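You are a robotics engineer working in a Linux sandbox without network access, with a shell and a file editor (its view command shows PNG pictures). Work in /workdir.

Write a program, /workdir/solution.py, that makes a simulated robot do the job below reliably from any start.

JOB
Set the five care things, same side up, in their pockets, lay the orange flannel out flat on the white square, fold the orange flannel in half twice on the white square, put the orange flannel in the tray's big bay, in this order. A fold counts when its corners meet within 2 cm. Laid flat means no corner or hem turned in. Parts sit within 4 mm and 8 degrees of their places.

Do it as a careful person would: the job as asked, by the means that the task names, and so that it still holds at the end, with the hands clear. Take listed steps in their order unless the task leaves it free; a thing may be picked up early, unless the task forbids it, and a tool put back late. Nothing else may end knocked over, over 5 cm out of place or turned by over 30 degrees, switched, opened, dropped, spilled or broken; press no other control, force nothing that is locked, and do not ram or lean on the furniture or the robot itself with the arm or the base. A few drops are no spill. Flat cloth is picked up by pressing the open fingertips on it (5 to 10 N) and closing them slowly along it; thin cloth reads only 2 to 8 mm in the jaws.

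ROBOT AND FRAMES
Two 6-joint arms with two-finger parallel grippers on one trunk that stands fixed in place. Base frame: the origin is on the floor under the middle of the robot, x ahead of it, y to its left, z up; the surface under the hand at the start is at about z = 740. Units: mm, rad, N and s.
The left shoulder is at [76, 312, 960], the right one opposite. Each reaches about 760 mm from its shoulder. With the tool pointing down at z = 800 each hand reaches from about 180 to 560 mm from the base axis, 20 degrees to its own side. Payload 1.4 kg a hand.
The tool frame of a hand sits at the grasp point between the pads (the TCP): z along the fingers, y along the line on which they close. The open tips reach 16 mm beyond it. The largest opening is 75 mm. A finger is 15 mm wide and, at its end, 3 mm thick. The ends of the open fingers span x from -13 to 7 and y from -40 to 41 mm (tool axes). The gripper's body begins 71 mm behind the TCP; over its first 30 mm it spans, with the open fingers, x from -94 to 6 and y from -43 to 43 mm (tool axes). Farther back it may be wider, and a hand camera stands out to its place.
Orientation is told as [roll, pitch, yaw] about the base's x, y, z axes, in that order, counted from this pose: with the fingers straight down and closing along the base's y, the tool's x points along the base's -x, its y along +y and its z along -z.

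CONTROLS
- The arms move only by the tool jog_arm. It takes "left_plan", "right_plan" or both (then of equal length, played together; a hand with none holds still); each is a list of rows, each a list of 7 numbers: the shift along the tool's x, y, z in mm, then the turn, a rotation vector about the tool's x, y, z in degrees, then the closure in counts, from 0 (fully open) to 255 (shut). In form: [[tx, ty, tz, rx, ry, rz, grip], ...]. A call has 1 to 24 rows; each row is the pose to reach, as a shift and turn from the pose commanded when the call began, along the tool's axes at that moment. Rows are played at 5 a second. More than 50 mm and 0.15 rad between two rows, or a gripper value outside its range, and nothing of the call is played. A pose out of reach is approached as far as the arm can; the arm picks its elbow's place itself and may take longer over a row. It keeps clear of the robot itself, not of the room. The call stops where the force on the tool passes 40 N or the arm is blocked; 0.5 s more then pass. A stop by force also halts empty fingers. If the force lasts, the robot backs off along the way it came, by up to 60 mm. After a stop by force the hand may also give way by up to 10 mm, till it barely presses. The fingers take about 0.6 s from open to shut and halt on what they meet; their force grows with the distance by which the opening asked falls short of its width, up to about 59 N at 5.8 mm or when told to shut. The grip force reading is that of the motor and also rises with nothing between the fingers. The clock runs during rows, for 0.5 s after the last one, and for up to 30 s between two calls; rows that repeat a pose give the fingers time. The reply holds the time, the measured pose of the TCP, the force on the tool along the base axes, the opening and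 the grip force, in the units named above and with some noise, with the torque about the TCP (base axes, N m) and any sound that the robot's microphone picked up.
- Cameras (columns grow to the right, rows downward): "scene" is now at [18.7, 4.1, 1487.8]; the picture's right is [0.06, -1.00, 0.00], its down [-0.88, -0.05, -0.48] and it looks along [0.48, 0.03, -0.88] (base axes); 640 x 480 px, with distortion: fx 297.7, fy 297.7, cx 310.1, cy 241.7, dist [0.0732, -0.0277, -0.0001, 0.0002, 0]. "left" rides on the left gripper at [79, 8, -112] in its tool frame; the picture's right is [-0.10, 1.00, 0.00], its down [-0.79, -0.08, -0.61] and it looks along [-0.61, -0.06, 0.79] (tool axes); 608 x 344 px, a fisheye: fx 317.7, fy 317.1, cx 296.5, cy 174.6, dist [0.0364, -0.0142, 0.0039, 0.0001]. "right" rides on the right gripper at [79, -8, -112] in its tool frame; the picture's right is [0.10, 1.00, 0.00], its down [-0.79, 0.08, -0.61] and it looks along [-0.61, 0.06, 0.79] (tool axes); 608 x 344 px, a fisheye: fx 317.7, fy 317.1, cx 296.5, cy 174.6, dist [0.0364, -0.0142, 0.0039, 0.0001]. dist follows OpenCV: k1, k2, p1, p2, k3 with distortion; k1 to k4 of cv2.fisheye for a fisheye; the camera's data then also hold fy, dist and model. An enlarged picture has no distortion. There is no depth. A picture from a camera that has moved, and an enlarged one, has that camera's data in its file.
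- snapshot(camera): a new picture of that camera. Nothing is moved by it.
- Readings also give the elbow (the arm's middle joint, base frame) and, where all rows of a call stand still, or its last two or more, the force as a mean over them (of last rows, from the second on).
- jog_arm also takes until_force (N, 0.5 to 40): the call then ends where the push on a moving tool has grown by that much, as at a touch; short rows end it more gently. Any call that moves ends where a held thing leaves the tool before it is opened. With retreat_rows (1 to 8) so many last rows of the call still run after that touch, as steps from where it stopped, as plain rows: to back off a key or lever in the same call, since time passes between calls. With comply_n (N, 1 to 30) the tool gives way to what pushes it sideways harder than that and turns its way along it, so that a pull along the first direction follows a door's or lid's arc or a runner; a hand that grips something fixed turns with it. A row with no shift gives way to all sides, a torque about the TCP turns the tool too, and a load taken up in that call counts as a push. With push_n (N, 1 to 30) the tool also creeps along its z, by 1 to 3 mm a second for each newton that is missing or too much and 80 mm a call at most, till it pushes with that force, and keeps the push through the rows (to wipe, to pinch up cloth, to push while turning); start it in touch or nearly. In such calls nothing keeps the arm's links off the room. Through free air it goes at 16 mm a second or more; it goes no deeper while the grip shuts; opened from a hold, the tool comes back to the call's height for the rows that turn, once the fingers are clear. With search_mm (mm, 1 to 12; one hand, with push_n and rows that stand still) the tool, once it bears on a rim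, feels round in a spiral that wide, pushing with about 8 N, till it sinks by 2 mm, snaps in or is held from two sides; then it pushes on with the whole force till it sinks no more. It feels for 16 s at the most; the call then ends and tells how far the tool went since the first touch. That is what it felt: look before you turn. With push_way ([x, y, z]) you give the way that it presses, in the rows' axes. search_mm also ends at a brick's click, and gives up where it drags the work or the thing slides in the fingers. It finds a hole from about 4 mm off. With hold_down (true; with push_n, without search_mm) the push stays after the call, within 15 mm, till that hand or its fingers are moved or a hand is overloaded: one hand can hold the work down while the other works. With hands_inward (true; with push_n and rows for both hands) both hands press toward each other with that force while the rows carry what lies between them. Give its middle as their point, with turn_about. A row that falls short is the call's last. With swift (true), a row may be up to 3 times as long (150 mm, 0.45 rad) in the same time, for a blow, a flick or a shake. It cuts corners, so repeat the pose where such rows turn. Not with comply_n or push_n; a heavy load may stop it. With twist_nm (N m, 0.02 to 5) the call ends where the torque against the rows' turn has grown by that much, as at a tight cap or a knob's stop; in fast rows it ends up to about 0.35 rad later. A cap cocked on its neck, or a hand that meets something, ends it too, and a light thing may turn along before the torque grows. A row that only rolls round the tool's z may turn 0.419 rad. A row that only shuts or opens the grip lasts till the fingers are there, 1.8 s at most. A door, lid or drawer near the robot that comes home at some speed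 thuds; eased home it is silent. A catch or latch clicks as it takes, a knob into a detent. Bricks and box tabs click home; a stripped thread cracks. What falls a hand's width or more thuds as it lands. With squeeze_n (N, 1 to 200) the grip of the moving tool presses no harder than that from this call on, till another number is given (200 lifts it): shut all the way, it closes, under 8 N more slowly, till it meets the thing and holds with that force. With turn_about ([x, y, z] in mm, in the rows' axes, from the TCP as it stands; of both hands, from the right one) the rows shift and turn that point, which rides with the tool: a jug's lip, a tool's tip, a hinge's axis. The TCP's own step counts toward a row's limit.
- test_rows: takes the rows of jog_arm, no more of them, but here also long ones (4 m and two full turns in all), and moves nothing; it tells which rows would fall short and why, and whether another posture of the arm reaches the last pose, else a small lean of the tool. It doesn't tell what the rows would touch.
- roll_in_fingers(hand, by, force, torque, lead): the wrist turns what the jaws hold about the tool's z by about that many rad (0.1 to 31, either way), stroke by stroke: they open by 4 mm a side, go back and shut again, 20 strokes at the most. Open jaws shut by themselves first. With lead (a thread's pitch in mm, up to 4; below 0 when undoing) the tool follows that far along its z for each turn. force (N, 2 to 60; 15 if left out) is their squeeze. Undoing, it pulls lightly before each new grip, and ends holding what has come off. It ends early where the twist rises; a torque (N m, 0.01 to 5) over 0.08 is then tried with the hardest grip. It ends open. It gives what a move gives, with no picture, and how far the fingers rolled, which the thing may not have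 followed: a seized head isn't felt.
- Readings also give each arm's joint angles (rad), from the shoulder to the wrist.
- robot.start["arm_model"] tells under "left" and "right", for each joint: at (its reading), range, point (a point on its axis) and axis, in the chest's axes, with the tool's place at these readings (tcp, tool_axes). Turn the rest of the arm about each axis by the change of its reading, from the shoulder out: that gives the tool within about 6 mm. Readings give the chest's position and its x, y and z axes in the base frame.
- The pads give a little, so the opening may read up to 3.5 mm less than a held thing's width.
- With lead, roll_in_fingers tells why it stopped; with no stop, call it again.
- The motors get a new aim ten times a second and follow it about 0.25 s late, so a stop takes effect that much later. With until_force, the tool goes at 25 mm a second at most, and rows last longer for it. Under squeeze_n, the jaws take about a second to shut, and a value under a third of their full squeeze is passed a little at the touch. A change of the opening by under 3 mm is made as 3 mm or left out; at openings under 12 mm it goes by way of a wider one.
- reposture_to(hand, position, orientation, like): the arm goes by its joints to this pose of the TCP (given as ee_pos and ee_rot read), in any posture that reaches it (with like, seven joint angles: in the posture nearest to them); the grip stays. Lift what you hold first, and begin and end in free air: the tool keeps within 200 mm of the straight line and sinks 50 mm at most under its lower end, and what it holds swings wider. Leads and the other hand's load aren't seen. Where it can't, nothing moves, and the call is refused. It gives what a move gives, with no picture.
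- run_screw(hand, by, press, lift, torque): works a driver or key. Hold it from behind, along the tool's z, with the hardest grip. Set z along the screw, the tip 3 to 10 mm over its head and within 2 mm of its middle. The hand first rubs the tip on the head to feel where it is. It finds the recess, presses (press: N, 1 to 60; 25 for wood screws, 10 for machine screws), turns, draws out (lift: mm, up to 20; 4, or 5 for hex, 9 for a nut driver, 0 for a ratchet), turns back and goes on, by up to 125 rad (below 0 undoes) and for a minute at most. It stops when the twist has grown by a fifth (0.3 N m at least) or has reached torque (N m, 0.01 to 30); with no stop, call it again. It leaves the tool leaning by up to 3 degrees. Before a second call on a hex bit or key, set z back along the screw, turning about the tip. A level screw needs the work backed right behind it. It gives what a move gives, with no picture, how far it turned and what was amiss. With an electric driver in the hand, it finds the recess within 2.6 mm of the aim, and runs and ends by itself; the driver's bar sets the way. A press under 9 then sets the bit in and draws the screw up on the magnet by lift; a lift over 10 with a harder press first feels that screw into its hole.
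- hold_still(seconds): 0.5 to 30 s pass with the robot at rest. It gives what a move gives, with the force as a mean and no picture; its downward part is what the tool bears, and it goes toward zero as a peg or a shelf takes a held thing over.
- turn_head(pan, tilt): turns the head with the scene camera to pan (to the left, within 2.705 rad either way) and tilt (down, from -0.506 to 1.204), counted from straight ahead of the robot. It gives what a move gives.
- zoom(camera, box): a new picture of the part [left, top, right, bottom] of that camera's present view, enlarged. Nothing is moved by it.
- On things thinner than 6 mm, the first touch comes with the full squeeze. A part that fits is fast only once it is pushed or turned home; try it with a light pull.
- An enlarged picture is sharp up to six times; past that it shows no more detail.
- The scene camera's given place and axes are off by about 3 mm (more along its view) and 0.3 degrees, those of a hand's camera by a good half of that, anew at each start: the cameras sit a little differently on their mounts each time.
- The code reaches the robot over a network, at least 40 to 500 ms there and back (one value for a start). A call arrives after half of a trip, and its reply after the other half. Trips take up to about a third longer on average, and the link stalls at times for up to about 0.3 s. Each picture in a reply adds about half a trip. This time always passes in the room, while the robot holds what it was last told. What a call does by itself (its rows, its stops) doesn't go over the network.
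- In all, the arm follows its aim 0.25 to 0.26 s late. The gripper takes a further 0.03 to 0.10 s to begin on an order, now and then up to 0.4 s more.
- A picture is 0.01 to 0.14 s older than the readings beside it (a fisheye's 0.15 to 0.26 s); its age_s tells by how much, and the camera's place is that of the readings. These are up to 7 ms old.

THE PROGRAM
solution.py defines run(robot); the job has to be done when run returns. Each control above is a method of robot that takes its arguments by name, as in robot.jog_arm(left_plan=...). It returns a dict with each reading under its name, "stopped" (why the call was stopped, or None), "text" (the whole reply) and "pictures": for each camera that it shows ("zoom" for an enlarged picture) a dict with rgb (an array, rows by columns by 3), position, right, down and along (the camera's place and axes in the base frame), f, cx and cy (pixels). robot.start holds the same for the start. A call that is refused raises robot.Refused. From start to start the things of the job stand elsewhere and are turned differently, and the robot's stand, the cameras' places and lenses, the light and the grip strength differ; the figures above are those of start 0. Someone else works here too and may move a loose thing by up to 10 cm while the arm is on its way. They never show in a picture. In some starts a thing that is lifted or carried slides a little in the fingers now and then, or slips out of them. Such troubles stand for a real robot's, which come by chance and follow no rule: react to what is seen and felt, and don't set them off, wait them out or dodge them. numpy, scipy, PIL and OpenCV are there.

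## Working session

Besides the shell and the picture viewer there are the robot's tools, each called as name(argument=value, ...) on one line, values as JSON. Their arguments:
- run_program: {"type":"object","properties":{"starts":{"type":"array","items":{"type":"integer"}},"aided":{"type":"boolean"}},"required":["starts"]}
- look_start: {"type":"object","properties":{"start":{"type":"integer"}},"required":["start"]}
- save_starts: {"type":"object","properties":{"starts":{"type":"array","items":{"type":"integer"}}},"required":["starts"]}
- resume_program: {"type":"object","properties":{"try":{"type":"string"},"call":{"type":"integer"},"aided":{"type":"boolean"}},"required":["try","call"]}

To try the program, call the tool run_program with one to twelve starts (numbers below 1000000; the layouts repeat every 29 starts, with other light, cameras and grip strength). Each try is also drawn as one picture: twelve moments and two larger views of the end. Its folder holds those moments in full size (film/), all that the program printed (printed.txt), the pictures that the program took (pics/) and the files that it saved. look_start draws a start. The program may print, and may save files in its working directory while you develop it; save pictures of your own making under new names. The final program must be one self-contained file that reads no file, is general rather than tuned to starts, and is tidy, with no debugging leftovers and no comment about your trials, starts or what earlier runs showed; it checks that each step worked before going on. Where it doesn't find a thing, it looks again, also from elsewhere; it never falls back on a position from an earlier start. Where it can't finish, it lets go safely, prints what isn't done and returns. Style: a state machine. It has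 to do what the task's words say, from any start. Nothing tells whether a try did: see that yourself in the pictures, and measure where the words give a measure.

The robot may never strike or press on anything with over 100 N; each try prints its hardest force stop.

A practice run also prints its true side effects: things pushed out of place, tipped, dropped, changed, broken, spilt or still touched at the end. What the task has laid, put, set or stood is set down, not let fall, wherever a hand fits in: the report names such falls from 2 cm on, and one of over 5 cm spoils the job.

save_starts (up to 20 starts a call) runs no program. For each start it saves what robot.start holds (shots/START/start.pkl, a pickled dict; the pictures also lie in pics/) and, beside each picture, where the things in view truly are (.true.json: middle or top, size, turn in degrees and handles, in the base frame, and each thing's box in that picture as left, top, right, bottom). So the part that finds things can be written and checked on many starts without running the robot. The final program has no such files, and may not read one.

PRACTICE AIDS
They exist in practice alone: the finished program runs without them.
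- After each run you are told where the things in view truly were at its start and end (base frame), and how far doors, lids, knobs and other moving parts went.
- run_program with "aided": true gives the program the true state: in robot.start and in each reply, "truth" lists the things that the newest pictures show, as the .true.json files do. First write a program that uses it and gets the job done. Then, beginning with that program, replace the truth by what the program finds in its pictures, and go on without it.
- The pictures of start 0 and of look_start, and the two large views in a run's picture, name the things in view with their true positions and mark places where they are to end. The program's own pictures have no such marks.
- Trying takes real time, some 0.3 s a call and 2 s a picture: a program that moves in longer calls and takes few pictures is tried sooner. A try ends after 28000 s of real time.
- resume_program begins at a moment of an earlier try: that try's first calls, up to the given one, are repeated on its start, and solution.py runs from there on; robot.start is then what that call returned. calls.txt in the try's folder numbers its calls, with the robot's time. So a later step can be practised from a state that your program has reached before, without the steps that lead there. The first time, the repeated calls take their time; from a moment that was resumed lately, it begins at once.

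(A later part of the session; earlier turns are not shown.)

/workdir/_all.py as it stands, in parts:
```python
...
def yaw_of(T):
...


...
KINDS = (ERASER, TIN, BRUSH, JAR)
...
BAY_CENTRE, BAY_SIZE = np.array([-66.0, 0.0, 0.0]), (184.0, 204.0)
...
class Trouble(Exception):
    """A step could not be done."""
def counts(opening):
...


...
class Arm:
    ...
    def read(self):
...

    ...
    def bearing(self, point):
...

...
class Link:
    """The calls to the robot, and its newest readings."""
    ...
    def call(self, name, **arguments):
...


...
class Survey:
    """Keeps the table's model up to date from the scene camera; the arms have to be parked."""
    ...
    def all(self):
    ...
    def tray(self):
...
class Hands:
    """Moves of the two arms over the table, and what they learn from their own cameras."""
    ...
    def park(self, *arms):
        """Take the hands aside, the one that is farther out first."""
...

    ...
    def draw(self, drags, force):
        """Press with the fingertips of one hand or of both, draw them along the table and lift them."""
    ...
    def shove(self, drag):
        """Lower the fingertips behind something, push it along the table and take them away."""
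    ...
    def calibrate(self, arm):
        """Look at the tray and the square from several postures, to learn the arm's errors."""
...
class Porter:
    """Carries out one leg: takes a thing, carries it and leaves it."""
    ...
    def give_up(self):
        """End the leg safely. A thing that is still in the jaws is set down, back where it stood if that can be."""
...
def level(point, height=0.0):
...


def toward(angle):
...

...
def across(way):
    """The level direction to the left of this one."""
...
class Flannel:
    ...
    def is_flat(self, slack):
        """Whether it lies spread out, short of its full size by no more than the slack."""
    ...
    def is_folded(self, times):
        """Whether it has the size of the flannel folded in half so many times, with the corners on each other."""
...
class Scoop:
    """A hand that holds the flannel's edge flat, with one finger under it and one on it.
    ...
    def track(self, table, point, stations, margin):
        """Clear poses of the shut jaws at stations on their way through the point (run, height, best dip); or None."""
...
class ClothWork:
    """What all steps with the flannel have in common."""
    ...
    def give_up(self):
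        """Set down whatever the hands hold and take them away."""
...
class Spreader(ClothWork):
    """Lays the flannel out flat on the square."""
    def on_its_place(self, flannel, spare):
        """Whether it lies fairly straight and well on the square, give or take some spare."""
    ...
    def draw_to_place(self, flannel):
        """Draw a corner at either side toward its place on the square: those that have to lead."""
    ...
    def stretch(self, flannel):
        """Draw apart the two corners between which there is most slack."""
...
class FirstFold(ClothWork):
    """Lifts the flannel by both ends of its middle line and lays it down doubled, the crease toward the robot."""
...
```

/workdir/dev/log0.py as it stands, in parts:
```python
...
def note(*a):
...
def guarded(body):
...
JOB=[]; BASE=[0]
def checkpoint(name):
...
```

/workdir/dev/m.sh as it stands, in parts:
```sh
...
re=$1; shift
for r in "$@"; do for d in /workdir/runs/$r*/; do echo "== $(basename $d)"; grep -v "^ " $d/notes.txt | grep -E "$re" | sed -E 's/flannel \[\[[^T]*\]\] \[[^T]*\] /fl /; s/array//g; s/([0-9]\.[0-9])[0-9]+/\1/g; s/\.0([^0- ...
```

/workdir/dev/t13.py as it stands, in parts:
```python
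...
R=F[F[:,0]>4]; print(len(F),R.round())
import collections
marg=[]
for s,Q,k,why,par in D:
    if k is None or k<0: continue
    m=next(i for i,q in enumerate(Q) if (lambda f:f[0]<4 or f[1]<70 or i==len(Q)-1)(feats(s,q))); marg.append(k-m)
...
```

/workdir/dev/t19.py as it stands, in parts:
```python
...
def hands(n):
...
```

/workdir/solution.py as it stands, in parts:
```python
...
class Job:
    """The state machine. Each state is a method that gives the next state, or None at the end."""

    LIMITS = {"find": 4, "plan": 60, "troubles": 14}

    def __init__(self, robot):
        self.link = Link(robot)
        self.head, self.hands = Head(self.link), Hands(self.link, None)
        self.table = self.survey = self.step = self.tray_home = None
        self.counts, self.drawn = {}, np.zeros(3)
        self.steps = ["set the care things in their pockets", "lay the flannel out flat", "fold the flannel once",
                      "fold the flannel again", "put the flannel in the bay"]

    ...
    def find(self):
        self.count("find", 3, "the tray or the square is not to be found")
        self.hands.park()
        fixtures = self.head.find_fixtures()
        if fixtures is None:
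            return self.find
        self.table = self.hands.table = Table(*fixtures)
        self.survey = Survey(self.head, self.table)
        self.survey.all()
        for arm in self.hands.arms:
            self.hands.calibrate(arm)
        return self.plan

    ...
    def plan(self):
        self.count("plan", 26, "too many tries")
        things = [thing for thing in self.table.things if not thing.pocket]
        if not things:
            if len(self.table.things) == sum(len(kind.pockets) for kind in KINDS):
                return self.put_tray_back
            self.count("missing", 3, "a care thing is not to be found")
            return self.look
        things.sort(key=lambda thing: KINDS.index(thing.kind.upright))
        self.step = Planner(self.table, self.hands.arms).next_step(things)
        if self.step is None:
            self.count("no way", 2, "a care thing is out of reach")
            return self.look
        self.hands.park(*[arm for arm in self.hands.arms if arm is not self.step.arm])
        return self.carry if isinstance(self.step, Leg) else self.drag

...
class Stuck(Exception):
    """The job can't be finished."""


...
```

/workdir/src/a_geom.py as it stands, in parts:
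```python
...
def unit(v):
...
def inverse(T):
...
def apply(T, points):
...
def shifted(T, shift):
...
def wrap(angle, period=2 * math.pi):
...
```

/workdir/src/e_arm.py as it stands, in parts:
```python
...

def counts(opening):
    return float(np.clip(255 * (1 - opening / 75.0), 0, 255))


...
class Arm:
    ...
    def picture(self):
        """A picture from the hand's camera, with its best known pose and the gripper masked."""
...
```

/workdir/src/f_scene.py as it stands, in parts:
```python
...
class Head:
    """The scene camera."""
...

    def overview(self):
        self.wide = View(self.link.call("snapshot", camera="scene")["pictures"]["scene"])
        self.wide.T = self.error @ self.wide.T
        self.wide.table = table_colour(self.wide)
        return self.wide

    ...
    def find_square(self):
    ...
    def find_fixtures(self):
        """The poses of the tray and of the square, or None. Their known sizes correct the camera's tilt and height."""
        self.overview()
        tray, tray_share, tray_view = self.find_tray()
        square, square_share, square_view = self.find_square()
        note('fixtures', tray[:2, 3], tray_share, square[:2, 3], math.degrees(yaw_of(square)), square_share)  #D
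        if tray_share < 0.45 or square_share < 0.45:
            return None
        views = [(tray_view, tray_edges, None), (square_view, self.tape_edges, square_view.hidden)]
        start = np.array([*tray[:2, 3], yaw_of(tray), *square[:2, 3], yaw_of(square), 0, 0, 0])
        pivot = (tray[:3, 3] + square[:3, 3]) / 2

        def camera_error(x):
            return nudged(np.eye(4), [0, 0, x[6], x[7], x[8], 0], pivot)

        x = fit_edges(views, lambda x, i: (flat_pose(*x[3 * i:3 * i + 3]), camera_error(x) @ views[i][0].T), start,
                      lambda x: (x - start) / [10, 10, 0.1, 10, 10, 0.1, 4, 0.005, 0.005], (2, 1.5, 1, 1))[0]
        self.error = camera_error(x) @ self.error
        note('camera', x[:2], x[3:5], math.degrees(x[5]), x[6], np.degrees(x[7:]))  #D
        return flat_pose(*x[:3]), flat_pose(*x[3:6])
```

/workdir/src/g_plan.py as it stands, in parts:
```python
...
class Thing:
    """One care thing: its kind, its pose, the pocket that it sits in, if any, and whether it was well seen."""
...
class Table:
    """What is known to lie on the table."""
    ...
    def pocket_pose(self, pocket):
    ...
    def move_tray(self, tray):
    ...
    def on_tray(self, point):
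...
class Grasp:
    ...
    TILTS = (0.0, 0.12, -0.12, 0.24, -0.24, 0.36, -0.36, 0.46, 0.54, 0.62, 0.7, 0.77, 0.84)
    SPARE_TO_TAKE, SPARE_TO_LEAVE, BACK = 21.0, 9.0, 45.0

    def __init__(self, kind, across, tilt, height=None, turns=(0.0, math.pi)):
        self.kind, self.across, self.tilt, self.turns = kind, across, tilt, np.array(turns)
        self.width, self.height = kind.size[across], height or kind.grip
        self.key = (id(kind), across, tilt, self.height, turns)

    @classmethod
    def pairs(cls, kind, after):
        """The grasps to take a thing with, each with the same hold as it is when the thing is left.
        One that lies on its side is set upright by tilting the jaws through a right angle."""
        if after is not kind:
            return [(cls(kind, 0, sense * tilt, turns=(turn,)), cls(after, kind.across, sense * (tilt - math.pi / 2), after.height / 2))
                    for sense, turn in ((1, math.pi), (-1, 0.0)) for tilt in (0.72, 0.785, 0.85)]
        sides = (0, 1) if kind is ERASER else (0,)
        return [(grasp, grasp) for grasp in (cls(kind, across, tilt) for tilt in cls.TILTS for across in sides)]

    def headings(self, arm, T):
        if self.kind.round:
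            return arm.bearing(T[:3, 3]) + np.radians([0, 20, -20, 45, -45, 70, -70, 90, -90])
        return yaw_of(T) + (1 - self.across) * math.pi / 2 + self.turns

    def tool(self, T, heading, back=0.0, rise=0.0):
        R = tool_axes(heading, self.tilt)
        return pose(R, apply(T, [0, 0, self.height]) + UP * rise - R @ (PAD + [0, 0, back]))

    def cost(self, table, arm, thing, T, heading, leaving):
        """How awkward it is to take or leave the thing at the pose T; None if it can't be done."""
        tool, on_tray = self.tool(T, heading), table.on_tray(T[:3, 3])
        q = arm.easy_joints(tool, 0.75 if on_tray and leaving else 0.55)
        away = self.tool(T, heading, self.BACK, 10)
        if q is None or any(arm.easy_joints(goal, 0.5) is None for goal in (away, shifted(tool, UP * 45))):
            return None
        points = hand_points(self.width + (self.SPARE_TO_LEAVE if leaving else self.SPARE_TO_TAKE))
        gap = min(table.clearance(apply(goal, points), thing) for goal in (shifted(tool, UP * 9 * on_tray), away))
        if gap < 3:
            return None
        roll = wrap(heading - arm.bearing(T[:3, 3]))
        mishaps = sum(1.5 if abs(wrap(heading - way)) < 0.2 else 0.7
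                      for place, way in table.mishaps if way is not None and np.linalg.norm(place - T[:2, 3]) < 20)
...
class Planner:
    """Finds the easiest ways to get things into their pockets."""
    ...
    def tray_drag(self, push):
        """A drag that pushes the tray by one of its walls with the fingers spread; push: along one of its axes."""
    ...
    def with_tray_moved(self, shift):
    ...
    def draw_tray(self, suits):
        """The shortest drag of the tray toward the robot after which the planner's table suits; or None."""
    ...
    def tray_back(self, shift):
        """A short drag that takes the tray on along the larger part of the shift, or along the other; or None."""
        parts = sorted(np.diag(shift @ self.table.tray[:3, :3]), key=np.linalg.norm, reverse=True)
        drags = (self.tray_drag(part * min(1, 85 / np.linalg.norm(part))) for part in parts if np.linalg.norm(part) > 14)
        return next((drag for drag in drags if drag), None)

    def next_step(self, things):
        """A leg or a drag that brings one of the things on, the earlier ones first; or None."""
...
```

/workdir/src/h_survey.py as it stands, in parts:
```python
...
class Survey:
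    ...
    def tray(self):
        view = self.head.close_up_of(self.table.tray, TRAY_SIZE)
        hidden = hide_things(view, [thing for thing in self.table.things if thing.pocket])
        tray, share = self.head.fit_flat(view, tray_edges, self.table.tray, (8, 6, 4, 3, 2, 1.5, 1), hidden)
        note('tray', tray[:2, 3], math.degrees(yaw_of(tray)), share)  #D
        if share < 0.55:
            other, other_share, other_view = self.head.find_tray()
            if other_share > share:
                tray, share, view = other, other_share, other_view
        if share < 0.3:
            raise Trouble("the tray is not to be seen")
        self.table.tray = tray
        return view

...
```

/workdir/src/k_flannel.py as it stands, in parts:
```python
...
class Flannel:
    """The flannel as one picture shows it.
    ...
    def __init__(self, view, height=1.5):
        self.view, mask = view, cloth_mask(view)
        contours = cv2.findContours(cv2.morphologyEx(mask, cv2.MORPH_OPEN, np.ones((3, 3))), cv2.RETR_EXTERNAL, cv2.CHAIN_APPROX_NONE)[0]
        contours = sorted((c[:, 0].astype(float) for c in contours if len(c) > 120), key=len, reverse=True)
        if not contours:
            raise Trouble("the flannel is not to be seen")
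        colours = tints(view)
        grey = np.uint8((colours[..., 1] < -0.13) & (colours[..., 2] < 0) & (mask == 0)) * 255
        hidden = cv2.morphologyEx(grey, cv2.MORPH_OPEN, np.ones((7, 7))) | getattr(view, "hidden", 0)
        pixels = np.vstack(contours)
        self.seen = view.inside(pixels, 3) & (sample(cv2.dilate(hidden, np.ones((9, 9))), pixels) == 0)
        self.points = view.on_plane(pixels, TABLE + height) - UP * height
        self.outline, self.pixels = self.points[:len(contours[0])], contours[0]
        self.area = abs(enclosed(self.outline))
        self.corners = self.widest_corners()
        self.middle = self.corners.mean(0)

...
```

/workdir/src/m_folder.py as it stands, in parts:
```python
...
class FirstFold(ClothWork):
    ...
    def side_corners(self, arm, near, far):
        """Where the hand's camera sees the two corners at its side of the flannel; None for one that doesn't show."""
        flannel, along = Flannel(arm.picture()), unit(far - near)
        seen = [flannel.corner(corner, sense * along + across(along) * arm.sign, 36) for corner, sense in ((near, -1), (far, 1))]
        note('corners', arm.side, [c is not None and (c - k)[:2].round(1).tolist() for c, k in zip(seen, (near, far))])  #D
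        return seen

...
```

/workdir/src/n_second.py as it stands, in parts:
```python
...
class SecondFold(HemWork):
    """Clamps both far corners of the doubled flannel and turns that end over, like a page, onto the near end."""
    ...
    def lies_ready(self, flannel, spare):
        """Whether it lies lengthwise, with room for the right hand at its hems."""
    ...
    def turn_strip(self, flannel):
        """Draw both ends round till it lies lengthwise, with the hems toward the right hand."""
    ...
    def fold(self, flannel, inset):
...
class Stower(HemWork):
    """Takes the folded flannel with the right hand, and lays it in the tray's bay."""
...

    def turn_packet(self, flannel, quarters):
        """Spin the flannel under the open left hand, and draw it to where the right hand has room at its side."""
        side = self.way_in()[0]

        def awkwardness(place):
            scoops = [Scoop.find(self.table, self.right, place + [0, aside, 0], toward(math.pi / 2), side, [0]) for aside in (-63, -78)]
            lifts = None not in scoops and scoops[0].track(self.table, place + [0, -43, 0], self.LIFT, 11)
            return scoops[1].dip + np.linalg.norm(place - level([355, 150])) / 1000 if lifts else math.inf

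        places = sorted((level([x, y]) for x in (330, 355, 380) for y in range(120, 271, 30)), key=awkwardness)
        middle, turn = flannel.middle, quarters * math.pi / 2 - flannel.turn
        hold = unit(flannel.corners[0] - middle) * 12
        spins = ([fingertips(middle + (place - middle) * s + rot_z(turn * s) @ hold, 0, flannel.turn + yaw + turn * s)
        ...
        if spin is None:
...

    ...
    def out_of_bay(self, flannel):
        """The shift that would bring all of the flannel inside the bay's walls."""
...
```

```bash
cd /workdir && python3 - <<'E'
p='src/n_second.py'; s=open(p).read()
old=s[s.index('    @classmethod\n    def tow'):s.index('    def turn_packet')]
new='''    @classmethod
    def tow(cls, table, arm, aside=0.0, margin=11):
        """The side for the hand's camera and the poses that lay the hanging flannel in the bay; None if that is out of reach."""
        for turn, side, quarter in itertools.product((0, 0.15, -0.15, 0.3, -0.3), (-1, 1), (0, 1, -1)):
            scoop = Scoop(arm, wrap(yaw_of(table.tray), math.pi / 2) + quarter * math.pi / 2 + turn, side)
            tools = scoop.track(table, level(apply(table.tray, BAY_CENTRE)) + across(scoop.way) * aside, cls.TOW, margin)
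            if tools:
                return side, tools
        return None

    @classmethod
    def reaches_bay(cls, table, arm, spare=12.0):
        """Whether the bay will be in reach, with some spare, when all things sit in their pockets."""
        full = copy.copy(table)
        full.tray = shifted(table.tray, toward(arm.bearing(table.tray[:3, 3])) * spare)
        full.things = [Thing(kind, full.pocket_pose(pocket), pocket) for kind in KINDS for pocket in kind.pockets]
        return cls.tow(full, arm) is not None

    def way_in(self, aside=0.0):
        way = self.tow(self.table, self.right, aside) or self.tow(self.table, self.right, aside, 5)
        if way is None:
            raise Trouble("the bay is out of reach")
        return way

'''
s=s.replace(old,new)
open(p,'w').write(s)
E
cat > src/z_main.py <<'E'
class Stuck(Exception):
    """The job can't be finished."""


class Job:
    """The state machine. Each state is a method that gives the next state, or None at the end."""

    STEPS = ("set the care things in their pockets", "lay the flannel out flat", "fold the flannel once",
             "fold the flannel again", "put the flannel in the bay", "put the tray back")

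    def __init__(self, robot):
        self.link = Link(robot)
        self.head, self.hands = Head(self.link), Hands(self.link, None)
        self.table = self.survey = self.step = self.flannel = None
        self.done, self.counts, self.drawn, self.retry = 0, collections.Counter(), np.zeros(3), self.find

    def count(self, what, limit, complaint):
        """Count one more try at something; gives the number of earlier ones."""
        self.counts[what] += 1
        if self.counts[what] > limit:
            raise Stuck(complaint)
        return self.counts[what] - 1

    def run(self, state=None):
        state = state or self.find
        while state:
            note('STATE', state.__name__, self.link.last['time_s'])  #D
            stage(self, state)  #D
            try:
                state = state()
            except (Trouble, self.link.robot.Refused) as trouble:
                note('TROUBLE', trouble)  #D
                print(f"Trouble: {trouble}.")
                state = self.recover
            except Stuck as reason:
                note('STUCK', reason)  #D
                print(f"Not done: {'; '.join(self.STEPS[self.done:])} ({reason}).")
                state = self.stop

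    def recover(self):
        """Let go of the flannel after trouble, and take up the work from a new look."""
        self.count("trouble", 25, "there was too much trouble")
        if self.table:
            ClothWork(self.hands, self.head).give_up()
        return self.retry

    def stop(self):
        with contextlib.suppress(Trouble, self.link.robot.Refused):
            if self.table:
                ClothWork(self.hands, self.head).give_up()
            self.hands.park()

    def find(self):
        """Find the tray and the square, if need be with the head turned, and let the arms learn their errors."""
        turns = (None, (0.0, 1.05), (-0.2, 1.0), (0.2, 1.0), (0.0, 0.9))
        turn = turns[self.count("find", len(turns), "the tray or the square is not to be found")]
        self.hands.park()
        if turn:
            self.head.turn(*turn)
        fixtures = self.head.find_fixtures()
        if fixtures is None:
            return self.find
        self.table = self.hands.table = Table(*fixtures)
        self.survey = Survey(self.head, self.table)
        self.survey.all()
        for arm in self.hands.arms:
            self.hands.calibrate(arm)
        self.retry = self.look
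        return self.plan

    def look(self):
        self.hands.park()
        self.survey.all()
        return self.plan

    def plan(self):
        """Choose the next move with the care things or the tray."""
        self.count("plan", 36, "the care things do not get into their pockets")
        planner, right = Planner(self.table, self.hands.arms), self.hands.right
        things = sorted((thing for thing in self.table.things if not thing.pocket), key=lambda thing: KINDS.index(thing.kind.upright))
        if not things and len(self.table.things) < sum(len(kind.pockets) for kind in KINDS):
            self.head.turn(*((0.3, 1.0), (-0.3, 1.0), (0.0, 0.85))[self.count("missing", 3, "a care thing is not to be found")])
            return self.find_again
        self.step = None
        if self.table.bay_empty and not Stower.reaches_bay(self.table, right):
            self.step = planner.draw_tray(lambda after: Stower.reaches_bay(after.table, right, 25))
        elif not things and (not self.table.bay_empty or Stower.reaches_bay(planner.with_tray_moved(-self.drawn).table, right, 25)):
            self.step = planner.tray_back(-self.drawn)
        self.step = self.step or planner.next_step(things)
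        if self.step:
            self.hands.park(*[arm for arm in self.hands.arms if arm is not self.step.arm])
            return self.carry if isinstance(self.step, Leg) else self.drag
        if things:
            self.count("no way", 2, "a care thing is out of reach")
            return self.look
        self.done = max(self.done, 1)
        return self.examine if self.table.bay_empty else self.finish

    def find_again(self):
        """Take the bearings anew after the head was turned."""
        fixtures = self.head.find_fixtures()
        if fixtures:
            self.table.move_tray(fixtures[0])
        return self.look

    def carry(self):
        leg = self.step
        note('LEG', leg.thing.kind.name, leg.arm.side, leg.grasps[0].tilt, leg.grasps[0].across, leg.pocket, leg.thing.T[:2, 3], leg.goal[:2, 3], leg.cost)  #D
        porter = Porter(self.hands, leg)
        try:
            porter.run()
        except Trouble as trouble:
            note('TROUBLE', trouble)  #D
            print(f"Trouble: {trouble}.")
            if porter.hold is None:
                self.table.mishaps.append((porter.origin[:2, 3], leg.headings[0]))
            porter.give_up()
        return self.look

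    def drag(self):
        drag, table = self.step, self.table
        note('DRAG', drag.thing and drag.thing.kind.name, drag.on_top, drag.arm.side, drag.tool[:3, 3], drag.tool[:3, 2], drag.shift, drag.outcome[:2, 3])  #D
        if drag.thing:
            table.mishaps.append((drag.thing.T[:2, 3], None))
            drag.thing.sure = False
        if drag.on_top:
            self.hands.draw([drag], 5)
        else:
            self.hands.shove(drag)
        if drag.thing:
            drag.thing.T = drag.outcome
            return self.look
        before = table.tray
        table.move_tray(drag.outcome)
        self.look()
        self.drawn += table.tray[:3, 3] - before[:3, 3]
        return self.plan

    def examine(self):
        """Look at the flannel, check by its shape how far it has got, and choose the next step."""
        self.retry = self.examine
        self.hands.park()
        flannel = self.flannel = ClothWork(self.hands, self.head).look()
        if self.done >= 3 and self.table.on_tray(flannel.middle):
            return self.check_bay
        if self.done >= 3 and flannel.is_folded(2):
            self.done = 4
            return self.stow if self.counts["spin"] else self.spin
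        if self.done >= 2 and flannel.is_folded(1):
            self.done = 3
            return self.fold_again
        self.done = 1
        return self.spread

    def spread(self):
        spare = 8 * (self.count("spread", 20, "the flannel does not come to lie flat") >= 4)
        spreader = Spreader(self.hands, self.head)
        if not spreader.on_its_place(self.flannel, spare):
            spreader.draw_to_place(self.flannel)
        elif not self.flannel.is_flat(8):
            spreader.stretch(self.flannel)
        else:
            self.done = 2
            return self.fold_once
        return self.examine

    def fold_once(self):
        tries = self.count("fold", 8, "the flannel is not pinched up evenly")
        FirstFold(self.hands, self.head).fold(self.flannel, (55, 50, 60, 46)[tries % 4], 10 + tries)
        return self.examine

    def fold_again(self):
        folder = SecondFold(self.hands, self.head)
        if folder.lies_ready(self.flannel, 6 * self.counts["turn"]):
            folder.fold(self.flannel, (37, 37, 44, 32)[self.count("fold again", 8, "the flannel's corners are not caught") % 4])
        else:
            self.count("turn", 6, "the flannel can't be turned")
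            folder.turn_strip(self.flannel)
        return self.examine

    def spin(self):
        self.count("spin", 1, "")
        self.survey.tray()
        Stower(self.hands, self.head).turn_packet(self.flannel, -1)
        return self.examine

    def stow(self):
        tries = self.count("stow", 5, "the folded flannel is not caught")
        self.survey.tray()
        Stower(self.hands, self.head).stow(self.flannel, 22 + 3 * tries)
        return self.examine

    def check_bay(self):
        self.survey.tray()
        shift = Stower(self.hands, self.head).out_of_bay(self.flannel)
        note('out of bay', shift)  #D
        self.done, self.table.bay_empty, self.retry = 5, False, self.look
        return self.look

    def finish(self):
        if np.linalg.norm(self.drawn) > 45:
            raise Stuck("no hand gets at the tray")
        print("The job is done.")


def run(robot):
    Job(robot).run()
E
python3 - <<'E'
p='/workdir/src/f_scene.py'; s=open(p).read()
s=s.replace('''    def overview(self):''','''    def turn(self, pan, tilt):
        self.link.call("turn_head", pan=pan, tilt=tilt)

    def overview(self):''')
open(p,'w').write(s)
p='/workdir/src/g_plan.py'; s=open(p).read()
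s=s.replace('''        drags = (self.tray_drag(part * min(1, 85 / np.linalg.norm(part))) for part in parts if np.linalg.norm(part) > 14)
''','''        parts = [part for part in parts if np.linalg.norm(part) > 14 and np.linalg.norm(shift) > 25]
        drags = (self.tray_drag(part * min(1, 85 / np.linalg.norm(part))) for part in parts)
''')
open(p,'w').write(s)
E
head -20 src/a_geom.py
cat >> dev/log0.py <<'E'
SEEN=set(); STOP=[]
class Halt(Exception): pass
def stage(job,state):
    n=state.__name__
    if n in ('spread','fold_once','fold_again','spin','stow') and n not in SEEN:
        SEEN.add(n); JOB[:]=[job]; keep=(job.retry,job.flannel,job.step); job.retry=job.flannel=job.step=None
        checkpoint(n); job.retry,job.flannel,job.step=keep
    if n in STOP: raise Halt(n)
E
```

```text
import copy
import itertools
import math

import cv2
import numpy as np
from scipy import ndimage
from scipy.optimize import least_squares
from scipy.spatial.transform import Rotation

TABLE = 740.0
UP = np.array([0.0, 0.0, 1.0])
TOOL_DOWN = np.diag([-1.0, 1.0, -1.0])


def unit(v):
    v = np.asarray(v, float)
    return v / max(np.linalg.norm(v), 1e-9)
```

```bash
cd /workdir && python3 - <<'E'
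def sub(p,*pairs):
    s=open(p).read()
    for a,b in pairs:
        assert a in s,(p,a)
        s=s.replace(a,b)
    open(p,'w').write(s)
open('/workdir/dev/sub.py','w').write('''def sub(p,*pairs):
    s=open('/workdir/'+p).read()
    for a,b in pairs:
        assert a in s,(p,a)
        s=s.replace(a,b)
    open('/workdir/'+p,'w').write(s)
''')
sub('src/a_geom.py',('import copy\n','import collections\nimport contextlib\nimport copy\n'))
sub('src/e_arm.py',('''def counts(opening):''','''class Missing(Trouble):
    """Something is not to be seen."""


def counts(opening):'''))
sub('src/h_survey.py',('raise Trouble("the tray is not to be seen")','raise Missing("the tray is not to be seen")'))
sub('src/k_flannel.py',('raise Trouble("the flannel is not to be seen")','raise Missing("the flannel is not to be seen")'))
sub('src/f_scene.py',('''    def turn(self, pan, tilt):
        self.link.call("turn_head", pan=pan, tilt=tilt)
''','''    def turn(self, pan, tilt, square=None):
        """Look another way; a square that was found before keeps the places that are known from then good."""
        self.link.call("turn_head", pan=pan, tilt=tilt)
        if square is not None:
            self.overview()
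            seen, share, _ = self.find_square()
            if share > 0.45:
                self.error = square @ inverse(seen) @ self.error
'''),
('''"""The poses of the tray and of the square, or None. Their''','''"""The poses of the tray and of the square. Their'''),
('''square_share < 0.45:
            return None''','''square_share < 0.45:
            raise Missing("the tray or the square is not to be seen")'''))
s=open('src/z_main.py').read()
a=s[s.index('    def find(self):'):s.index('        self.survey = Survey')]
b=s[s.index('    def find_again'):s.index('    def carry')]
sub('src/z_main.py',(a,'''    def look_elsewhere(self):
        """Turn the head another way, for something that is not to be seen."""
        self.recover()
        view = self.VIEWS[self.count("view", len(self.VIEWS), "something is not to be found")]
        self.hands.park()
        self.head.turn(*view, self.table and self.table.square)
        return self.retry

    def find(self):
        """Find the tray and the square, and let the arms learn their errors."""
        self.hands.park()
        self.table = self.hands.table = Table(*self.head.find_fixtures())
'''),(b,''),
('''            self.head.turn(*((0.3, 1.0), (-0.3, 1.0), (0.0, 0.85))[self.count("missing", 3, "a care thing is not to be found")])
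            return self.find_again
''','''            raise Missing("a care thing is not to be seen")
'''),
('''                state = self.recover
''','''                state = self.look_elsewhere if isinstance(trouble, Missing) else self.recover
'''),
('''"put the tray back")
''','''"put the tray back")
    VIEWS = ((0.0, 1.1), (0.25, 1.0), (-0.25, 1.0), (0.0, 0.9), (0.1, 1.15), (-0.1, 1.05))
'''),
('self.step = self.flannel = None','self.step = self.flannel = self.tray_before = None'),
('''        self.survey.all()
        return self.plan

    def plan''','''        self.survey.all()
        if self.tray_before is not None:
            self.drawn += self.table.tray[:3, 3] - self.tray_before[:3, 3]
            self.tray_before = None
        return self.plan

    def plan'''),
('''            drag.thing.sure = False
''','''            drag.thing.sure = False
        else:
            self.tray_before = table.tray
'''),
('''            return self.look
        before = table.tray
        table.move_tray(drag.outcome)
        self.look()
        self.drawn += table.tray[:3, 3] - before[:3, 3]
        return self.plan
''','''        else:
            table.move_tray(drag.outcome)
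        return self.look
'''))
# a hand camera that misses the flannel is no reason to turn the head
sub('src/m_folder.py',('''        flannel, along = Flannel(arm.picture()), unit(far - near)''','''        flannel, along = Flannel(arm.picture()), unit(far - near)'''))
E
cat > dev/main.py <<'E'
run=guarded(run)
E
dev/mk.sh dev/log0.py src/z_main.py dev/main.py
```

```text
(no output)
```

run_program(starts=[3,22], aided=true)

```text
start 3: the program ran to its end; ended at 1066 s after 496 calls; force stops 0; side effects: none; picture: runs/141_start3/film.png
truly, at the start (base frame, mm): wooden care tray middle [393.0, -189.0, 751.0], turned 90.0 degrees; small wax tin middle [714.0, 284.0, 753.0], turned 76.0 degrees; crepe eraser middle [557.0, -420.0, 754.0], turned 129.0 degrees; small wax tin middle [250.0, -471.0, 753.0], turned -49.0 degrees; cream jar middle [355.0, 362.0, 764.0], turned -156.0 degrees; welt brush middle [430.0, 504.0, 758.0], turned 4.0 degrees; orange flannel middle [491.0, 185.0, 749.0], its own corners [[398.0, 99.0, 741.0], [533.0, 30.0, 743.0], [588.0, 272.0, 741.0], [446.0, 336.0, 741.0]], 57% lying open; white square top [347.0, 180.0, 740.0], turned -90.0 degrees; tray's big bay top [393.0, -255.0, 745.0], turned 90.0 degrees
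truly, at the end (base frame, mm): wooden care tray middle [381.0, -241.0, 751.0], turned 91.0 degrees; small wax tin middle [450.0, -172.0, 762.0], turned -15.0 degrees; crepe eraser middle [310.0, -110.0, 763.0], turned 91.0 degrees; small wax tin middle [313.0, -175.0, 762.0], turned 22.0 degrees; cream jar middle [379.0, -175.0, 773.0], turned 106.0 degrees; welt brush middle [417.0, -107.0, 767.0], turned -90.0 degrees; orange flannel middle [396.0, -303.0, 757.0], its own corners [[389.0, -260.0, 750.0], [414.0, -244.0, 746.0], [469.0, -252.0, 746.0], [442.0, -238.0, 748.0]], 27% lying open; white square top [347.0, 180.0, 740.0], turned -90.0 degrees; tray's big bay top [382.0, -307.0, 745.0], turned 91.0 degrees
Trouble: the tray is not where it was.
Trouble: the flannel's hems did not rise.
Trouble: the flannel's hems did not rise.
Trouble: the flannel's crease was not caught.
The job is done.

start 22: the program ran to its end; ended at 1204 s after 598 calls; force stops 0; side effects: none; picture: runs/141_start22/film.png
truly, at the start (base frame, mm): wooden care tray middle [670.0, -215.0, 751.0], turned -146.0 degrees; small wax tin middle [404.0, 314.0, 753.0], turned -70.0 degrees; crepe eraser middle [493.0, -552.0, 754.0], turned 146.0 degrees; small wax tin middle [305.0, -264.0, 753.0], turned 45.0 degrees; cream jar middle [257.0, 312.0, 764.0], turned -56.0 degrees; welt brush middle [380.0, 483.0, 758.0], turned 28.0 degrees; orange flannel middle [536.0, 150.0, 749.0], its own corners [[455.0, 53.0, 741.0], [600.0, 3.0, 742.0], [621.0, 249.0, 741.0], [471.0, 294.0, 741.0]], 58% lying open; white square top [347.0, 130.0, 740.0], turned -90.0 degrees; tray's big bay top [725.0, -178.0, 745.0], turned -146.0 degrees
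truly, at the end (base frame, mm): wooden care tray middle [641.0, -238.0, 751.0], turned -146.0 degrees; small wax tin middle [547.0, -218.0, 762.0], turned -158.0 degrees; crepe eraser middle [570.0, -371.0, 763.0], turned -146.0 degrees; small wax tin middle [626.0, -333.0, 762.0], turned 90.0 degrees; cream jar middle [586.0, -276.0, 773.0], turned -162.0 degrees; welt brush middle [510.0, -281.0, 767.0], turned -145.0 degrees; orange flannel middle [415.0, 31.0, 745.0], its own corners [[334.0, 48.0, 741.0], [334.0, 48.0, 743.0], [334.0, 60.0, 744.0], [333.0, 59.0, 746.0]], 28% lying open; white square top [347.0, 130.0, 740.0], turned -90.0 degrees; tray's big bay top [696.0, -201.0, 745.0], turned -146.0 degrees
Trouble: the wax tin is not where it was.
Trouble: the flannel's hems did not rise.
Not done: lay the flannel out flat; fold the flannel once; fold the flannel again; put the flannel in the bay; put the tray back (the flannel does not come to lie flat).
```

```bash
cd /workdir; for r in 141_start3 141_start22; do echo == $r; sed -n '/STATE spread/,$p' runs/$r/notes.txt | grep -E 'STATE (fold|spin|stow|check)|TROUBLE|STUCK|flannel|checkpoint|uneven|opening|shut|beneath|flaps|held|bay|slid' | sed -E 's/array//g; s/([0-9]\.[0-9])[0-9]+/\1/g; s/\.0([^0-9])/\1/g; s/, +/,/g; s/ None//' | cut -c1-200 | head -75; done
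```

```text
== 141_start3
[286] checkpoint spread 286
[300] flannel [[250,50],[504,53],[489,306],[239,298]] [-2,-1,2,4,7,-4] 250 TRUE [[250,50],[507,54],[491,309],[237,299]]
[300] STATE fold_once 601.8
[300] checkpoint fold_once 300
[309] pinched 6.4 6.1 stopped in row 13 (right hand): the held thing left the tool; the commanded pose is now the measured one
[313] shut right 2.1 53.2
[314] shut left 2.2 57
[316] uneven 0 [np.float64(109.8),np.float64(109.8)] 2.1
[317] uneven -5.3 [np.float64(107.5),np.float64(102.1)] 2.2
[330] flannel [[315,41],[438,32],[438,292],[316,299]] [129,-8,130,-6,77,63] 177 TRUE1 gaps [-1,-7] [0,-5] at [[440,39,741],[440,295,741]]
[330] STATE fold_again 665.4
[330] checkpoint fold_again 330
[344] flannel [[253,76],[508,106],[499,230],[242,199]] [-5,127,-7,129,66,74] 180 TRUE1 gaps [-6,0] [-6,-2] at [[258,75,741],[511,107,741]]
[344] STATE fold_again 705.6
[357] opening -1 3.2 [-14,-14,1,1,1,1.5,1.5,2,2.5,3.5,4.5,5.5,3.5,1.5,0.5,0,-0.5,-0.5,-1] 13.4
[359] opening -1 3.8 [-14,-14,2,2,2,2,2,2.5,3,4,5.5,5.5,3,1.5,0.5,0,0,-0.5,-0.5] 12.6
[361] TROUBLE the flannel's hems did not rise
[368] flannel [[265,74],[511,102],[505,226],[252,198]] [4,128,-3,128,72,80] 178 TRUE1 gaps [-4,0] [-2,-2] at [[268,73,741],[514,104,741]]
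[368] STATE fold_again 757.2
[381] opening -1 4.2 [-14,-14,0.5,0.5,1,1,1.5,2,2.5,4.5,7.5,11,9.5,3,1,0,-0.5,-0.5,-1] 18.7
[383] opening -1 3.4 [-14,-14,0.5,0.5,1,1.5,1.5,1.5,2.5,3.5,5.5,10,3.5,1,0.5,0,0,-0.5,-1] 17.6
[385] TROUBLE the flannel's hems did not rise
[392] flannel [[276,72],[521,101],[515,224],[263,197]] [5,129,-2,127,72,81] 178 TRUE1 gaps [-1,-1] [1,0] at [[276,72,741],[522,101,741]]
[392] STATE fold_again 813.8
[405] opening -1 6.2 [-14,1,1.5,2,2,2.5,3,3.5,4.5,6.5,9.5,10.5,3,1,0.5,0.5,0,0,-0.5] 13.5
[406] slid 2.8 -2.3 -0.5 [-0.8,-3.8,4.3]
[407] slid 2.8 -2.2 -1.1 [0,-3.5,3.8]
[410] slid 2.8 0.3 2.2 [-5.7,-3.3,3.5]
[412] shut right 2.5 53.8
[415] flannel [[284,69],[539,112],[521,227],[272,193]] [-6,136,1,127,71,78] 177 TRUE1 gaps [2,-3] [3,2] at [[281,71,741],[529,106,755]]
[418] slid 1 0.2 3.2 [0.1,3.2,2.7]
[420] shut left 10.4 36.5
[423] shut left 2.5 56.9
[424] flaps 125.4 11.2 [23.7,11.7] true [[-221,-21],[-220,-24],[32,-13],[29,-14]]
[426] beneath 0 2.5
[429] held [0.1,-2.8,0.4] [-3.7,7.2,-3.1] [1.2,1.7,12.6] [3.2,-2.6,12.1]
[438] flannel [[279,63],[404,74],[374,199],[262,185]] [127,124,139,129,190,176] 126 TRUE2 max 8 rel [1,-3] [-2,1] [-4,2] at [278,65,741]
[438] STATE spin 919.8
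[438] checkpoint spin 438
[449] flannel [[289,148],[414,165],[409,278],[281,264]] [126,139,123,136,179,191] 122 TRUE2 max 10 rel [-3,-1] [4,6] [1,3] at [283,266,741]
[449] STATE stow 948.7
[449] checkpoint stow 449
[457] slid 4.7 -8.2 -0.3 [1,-19.1,5]
[460] shut right 2.7 43.3
[460] TROUBLE the flannel's crease was not caught
[469] flannel [[289,157],[404,182],[398,303],[279,283]] [135,131,132,125,174,196] 121 TRUE2 max 8 rel [-2,-1] [3,5] [-1,-2] at [274,279,741]
[469] STATE stow 998.8
[476] slid 4.5 -10.9 -1.3 [2.8,-21.7,5.1]
[479] shut right 3.2 46.9
[483] beneath 0.2 3.1
[493] flannel [[348,-363],[479,-371],[471,-256],[343,-256]] [120,137,124,145,194,178] 117 TRUE2 max 80 rel [25,16] [80,8] [53,22] at [389,-260,750]
[493] STATE check_bay 1064.0
[494] out of bay [0,0,0]
== 141_start22
[291] checkpoint spread 291
[304] flannel [[255,9],[504,54],[440,300],[229,254]] [-2,-2,36,5,11,16] 240 TRUE [[253,3],[505,50],[440,299],[226,251]]
[317] flannel [[247,4],[497,47],[442,294],[229,255]] [-2,-1,36,0,7,17] 242 TRUE [[245,-1],[498,42],[442,293],[227,253]]
[330] flannel [[247,6],[496,14],[483,266],[234,262]] [3,-1,3,-4,5,-4] 250 TRUE [[245,2],[497,9],[484,265],[231,260]]
[330] STATE fold_once 613.8
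[330] checkpoint fold_once 330
[340] shut right 2.4 49.7
[341] shut left 2.4 40
[343] uneven 1.2 [np.float64(108.4),np.float64(109.7)] 2.4
[344] uneven -7.2 [np.float64(105.3),np.float64(98)] 2.4
[356] flannel [[317,9],[440,4],[436,260],[315,268]] [129,-5,130,-7,78,64] 177 TRUE1 gaps [0,-2] [-2,-3] at [[439,1,741],[437,259,741]]
[356] STATE fold_again 667.1
[356] checkpoint fold_again 356
[370] flannel [[260,49],[516,85],[503,208],[248,174]] [-6,129,-5,127,66,75] 180 TRUE1 gaps [-2,0] [-3,1] at [[259,45,741],[516,79,741]]
[370] STATE fold_again 705.5
[383] opening -1 2.7 [-14,2,2,2,2,2.5,2.5,2.5,2.5,3,2.5,1.5,1,0.5,0.5,0.5,0,0,-0.5] 13.7
[385] opening -5 3.4 [-14,2.5,2.5,2.5,2.5,2.5,3,3,3.5,3.5,1.5,1,1,0.5,0.5,0,0,-0.5,-0.5] 13.0
[387] TROUBLE the flannel's hems did not rise
[394] flannel [[275,47],[522,81],[513,203],[261,172]] [2,130,-2,127,72,80] 178 TRUE1 gaps [-1,-1] [2,2] at [[273,43,741],[520,75,741]]
[394] STATE fold_again 753.4
[407] opening -7 8.1 [-14,-14,1.5,2,3,4,6.5,9.5,8,4.5,3,2,1,0.5,0.5,0,-0.5,-0.5,-1] 16.3
[408] slid 1.1 -2.3 -0 [-0.2,-2.3,2.7]
[409] slid 1.1 -1.4 -1.2 [-2.5,-4.1,3.6]
[412] slid 1.1 -1.8 1.1 [-4.3,-3.4,3.8]
[414] shut right 2.4 48.5
[417] flannel [[282,45],[534,87],[520,205],[270,170]] [-4,134,-1,126,70,79] 177 TRUE1 gaps [2,-1] [1,0] at [[278,42,741],[529,79,751]]
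[420] slid -1.2 -0.2 -0 [0.5,3.6,3.4]
[422] shut left 2.4 49.9
[423] flaps 125.4 6.7 [22.1,14.1] true [[-228,-22],[-226,-23],[27,-18],[26,-18]]
[425] beneath 0 2.4
[428] held [1.3,-1.7,3.9] [-3.7,9.3,-5.7] [0.8,2.2,11.2] [3.3,-5.5,11.9]
[437] flannel [[268,52],[397,61],[367,184],[259,174]] [122,125,143,129,191,177] 126 TRUE2 max 14 rel [0,-1] [-11,5] [-10,9] at [275,43,741]
[437] STATE spin 843.8
[437] checkpoint spin 437
[448] flannel [[275,108],[392,144],[377,245],[254,229]] [130,150,128,129,186,195] 119 TRUE2 max 14 rel [-1,0] [7,12] [9,10] at [245,215,741]
[458] flannel [[365,-12],[491,11],[484,113],[360,112]] [124,149,127,128,184,191] 122 TRUE2 max 14 rel [0,-1] [8,10] [9,8] at [348,99,741]
[468] flannel [[248,-8],[373,7],[370,116],[244,114]] [126,144,127,129,183,189] 123 TRUE2 max 14 rel [0,0] [7,11] [8,10] at [234,101,741]
[477] flannel [[371,-35],[491,4],[467,111],[344,86]] [125,143,127,128,182,188] 122 TRUE2 max 14 rel [-1,-1] [4,11] [5,11] at [336,73,741]
[486] flannel [[244,-11],[368,9],[357,122],[232,111]] [126,139,127,130,182,187] 122 TRUE2 max 13 rel [0,0] [6,11] [6,11] at [223,97,741]
[496] flannel [[383,-44],[487,16],[441,123],[329,69]] [132,135,128,126,180,190] 124 TRUE2 max 13 rel [0,-1] [1,12] [1,12] at [324,54,741]
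[505] flannel [[386,-45],[491,19],[441,123],[331,68]] [129,136,129,126,179,189] 124 TRUE2 max 13 rel [-1,-1] [1,12] [1,12] at [326,53,741]
[515] flannel [[389,-46],[494,16],[443,123],[334,67]] [130,134,129,127,179,189] 125 TRUE2 max 13 rel [0,0] [2,12] [1,12] at [328,51,741]
[524] flannel [[389,-46],[494,17],[443,123],[334,66]] [130,134,129,127,179,190] 125 TRUE2 max 12 rel [0,-1] [1,11] [1,11] at [329,51,741]
[533] flannel [[390,-47],[496,19],[443,123],[335,65]] [128,136,129,127,178,189] 125 TRUE2 max 13 rel [0,0] [1,12] [1,12] at [329,50,741]
[543] flannel [[392,-47],[495,17],[443,123],[335,65]] [131,133,129,126,178,189] 125 TRUE2 max 13 rel [0,0] [1,12] [1,12] at [329,50,741]
[553] flannel [[398,-48],[499,20],[444,124],[337,63]] [131,134,129,125,179,189] 125 TRUE2 max 13 rel [0,-1] [1,12] [0,11] at [332,48,741]
[562] flannel [[398,-48],[500,23],[443,125],[337,62]] [129,135,128,126,178,189] 125 TRUE2 max 12 rel [0,-1] [0,11] [0,10] at [333,48,741]
[571] flannel [[398,-48],[501,21],[444,125],[337,62]] [128,134,128,126,178,187] 125 TRUE2 max 12 rel [0,0] [0,12] [0,11] at [333,47,741]
[580] flannel [[398,-48],[502,20],[444,124],[337,62]] [128,133,128,126,178,186] 125 TRUE2 max 12 rel [0,-1] [1,11] [0,11] at [333,48,741]
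[589] flannel [[397,-48],[503,20],[444,124],[337,62]] [127,132,128,126,178,186] 125 TRUE2 max 12 rel [-1,0] [0,12] [-1,11] at [334,48,741]
[598] flannel [[396,-48],[503,18],[445,125],[338,62]] [127,130,128,127,177,185] 125 TRUE2 max 12 rel [0,0] [0,12] [-1,11] at [334,48,741]
[598] STUCK the flannel does not come to lie flat
```

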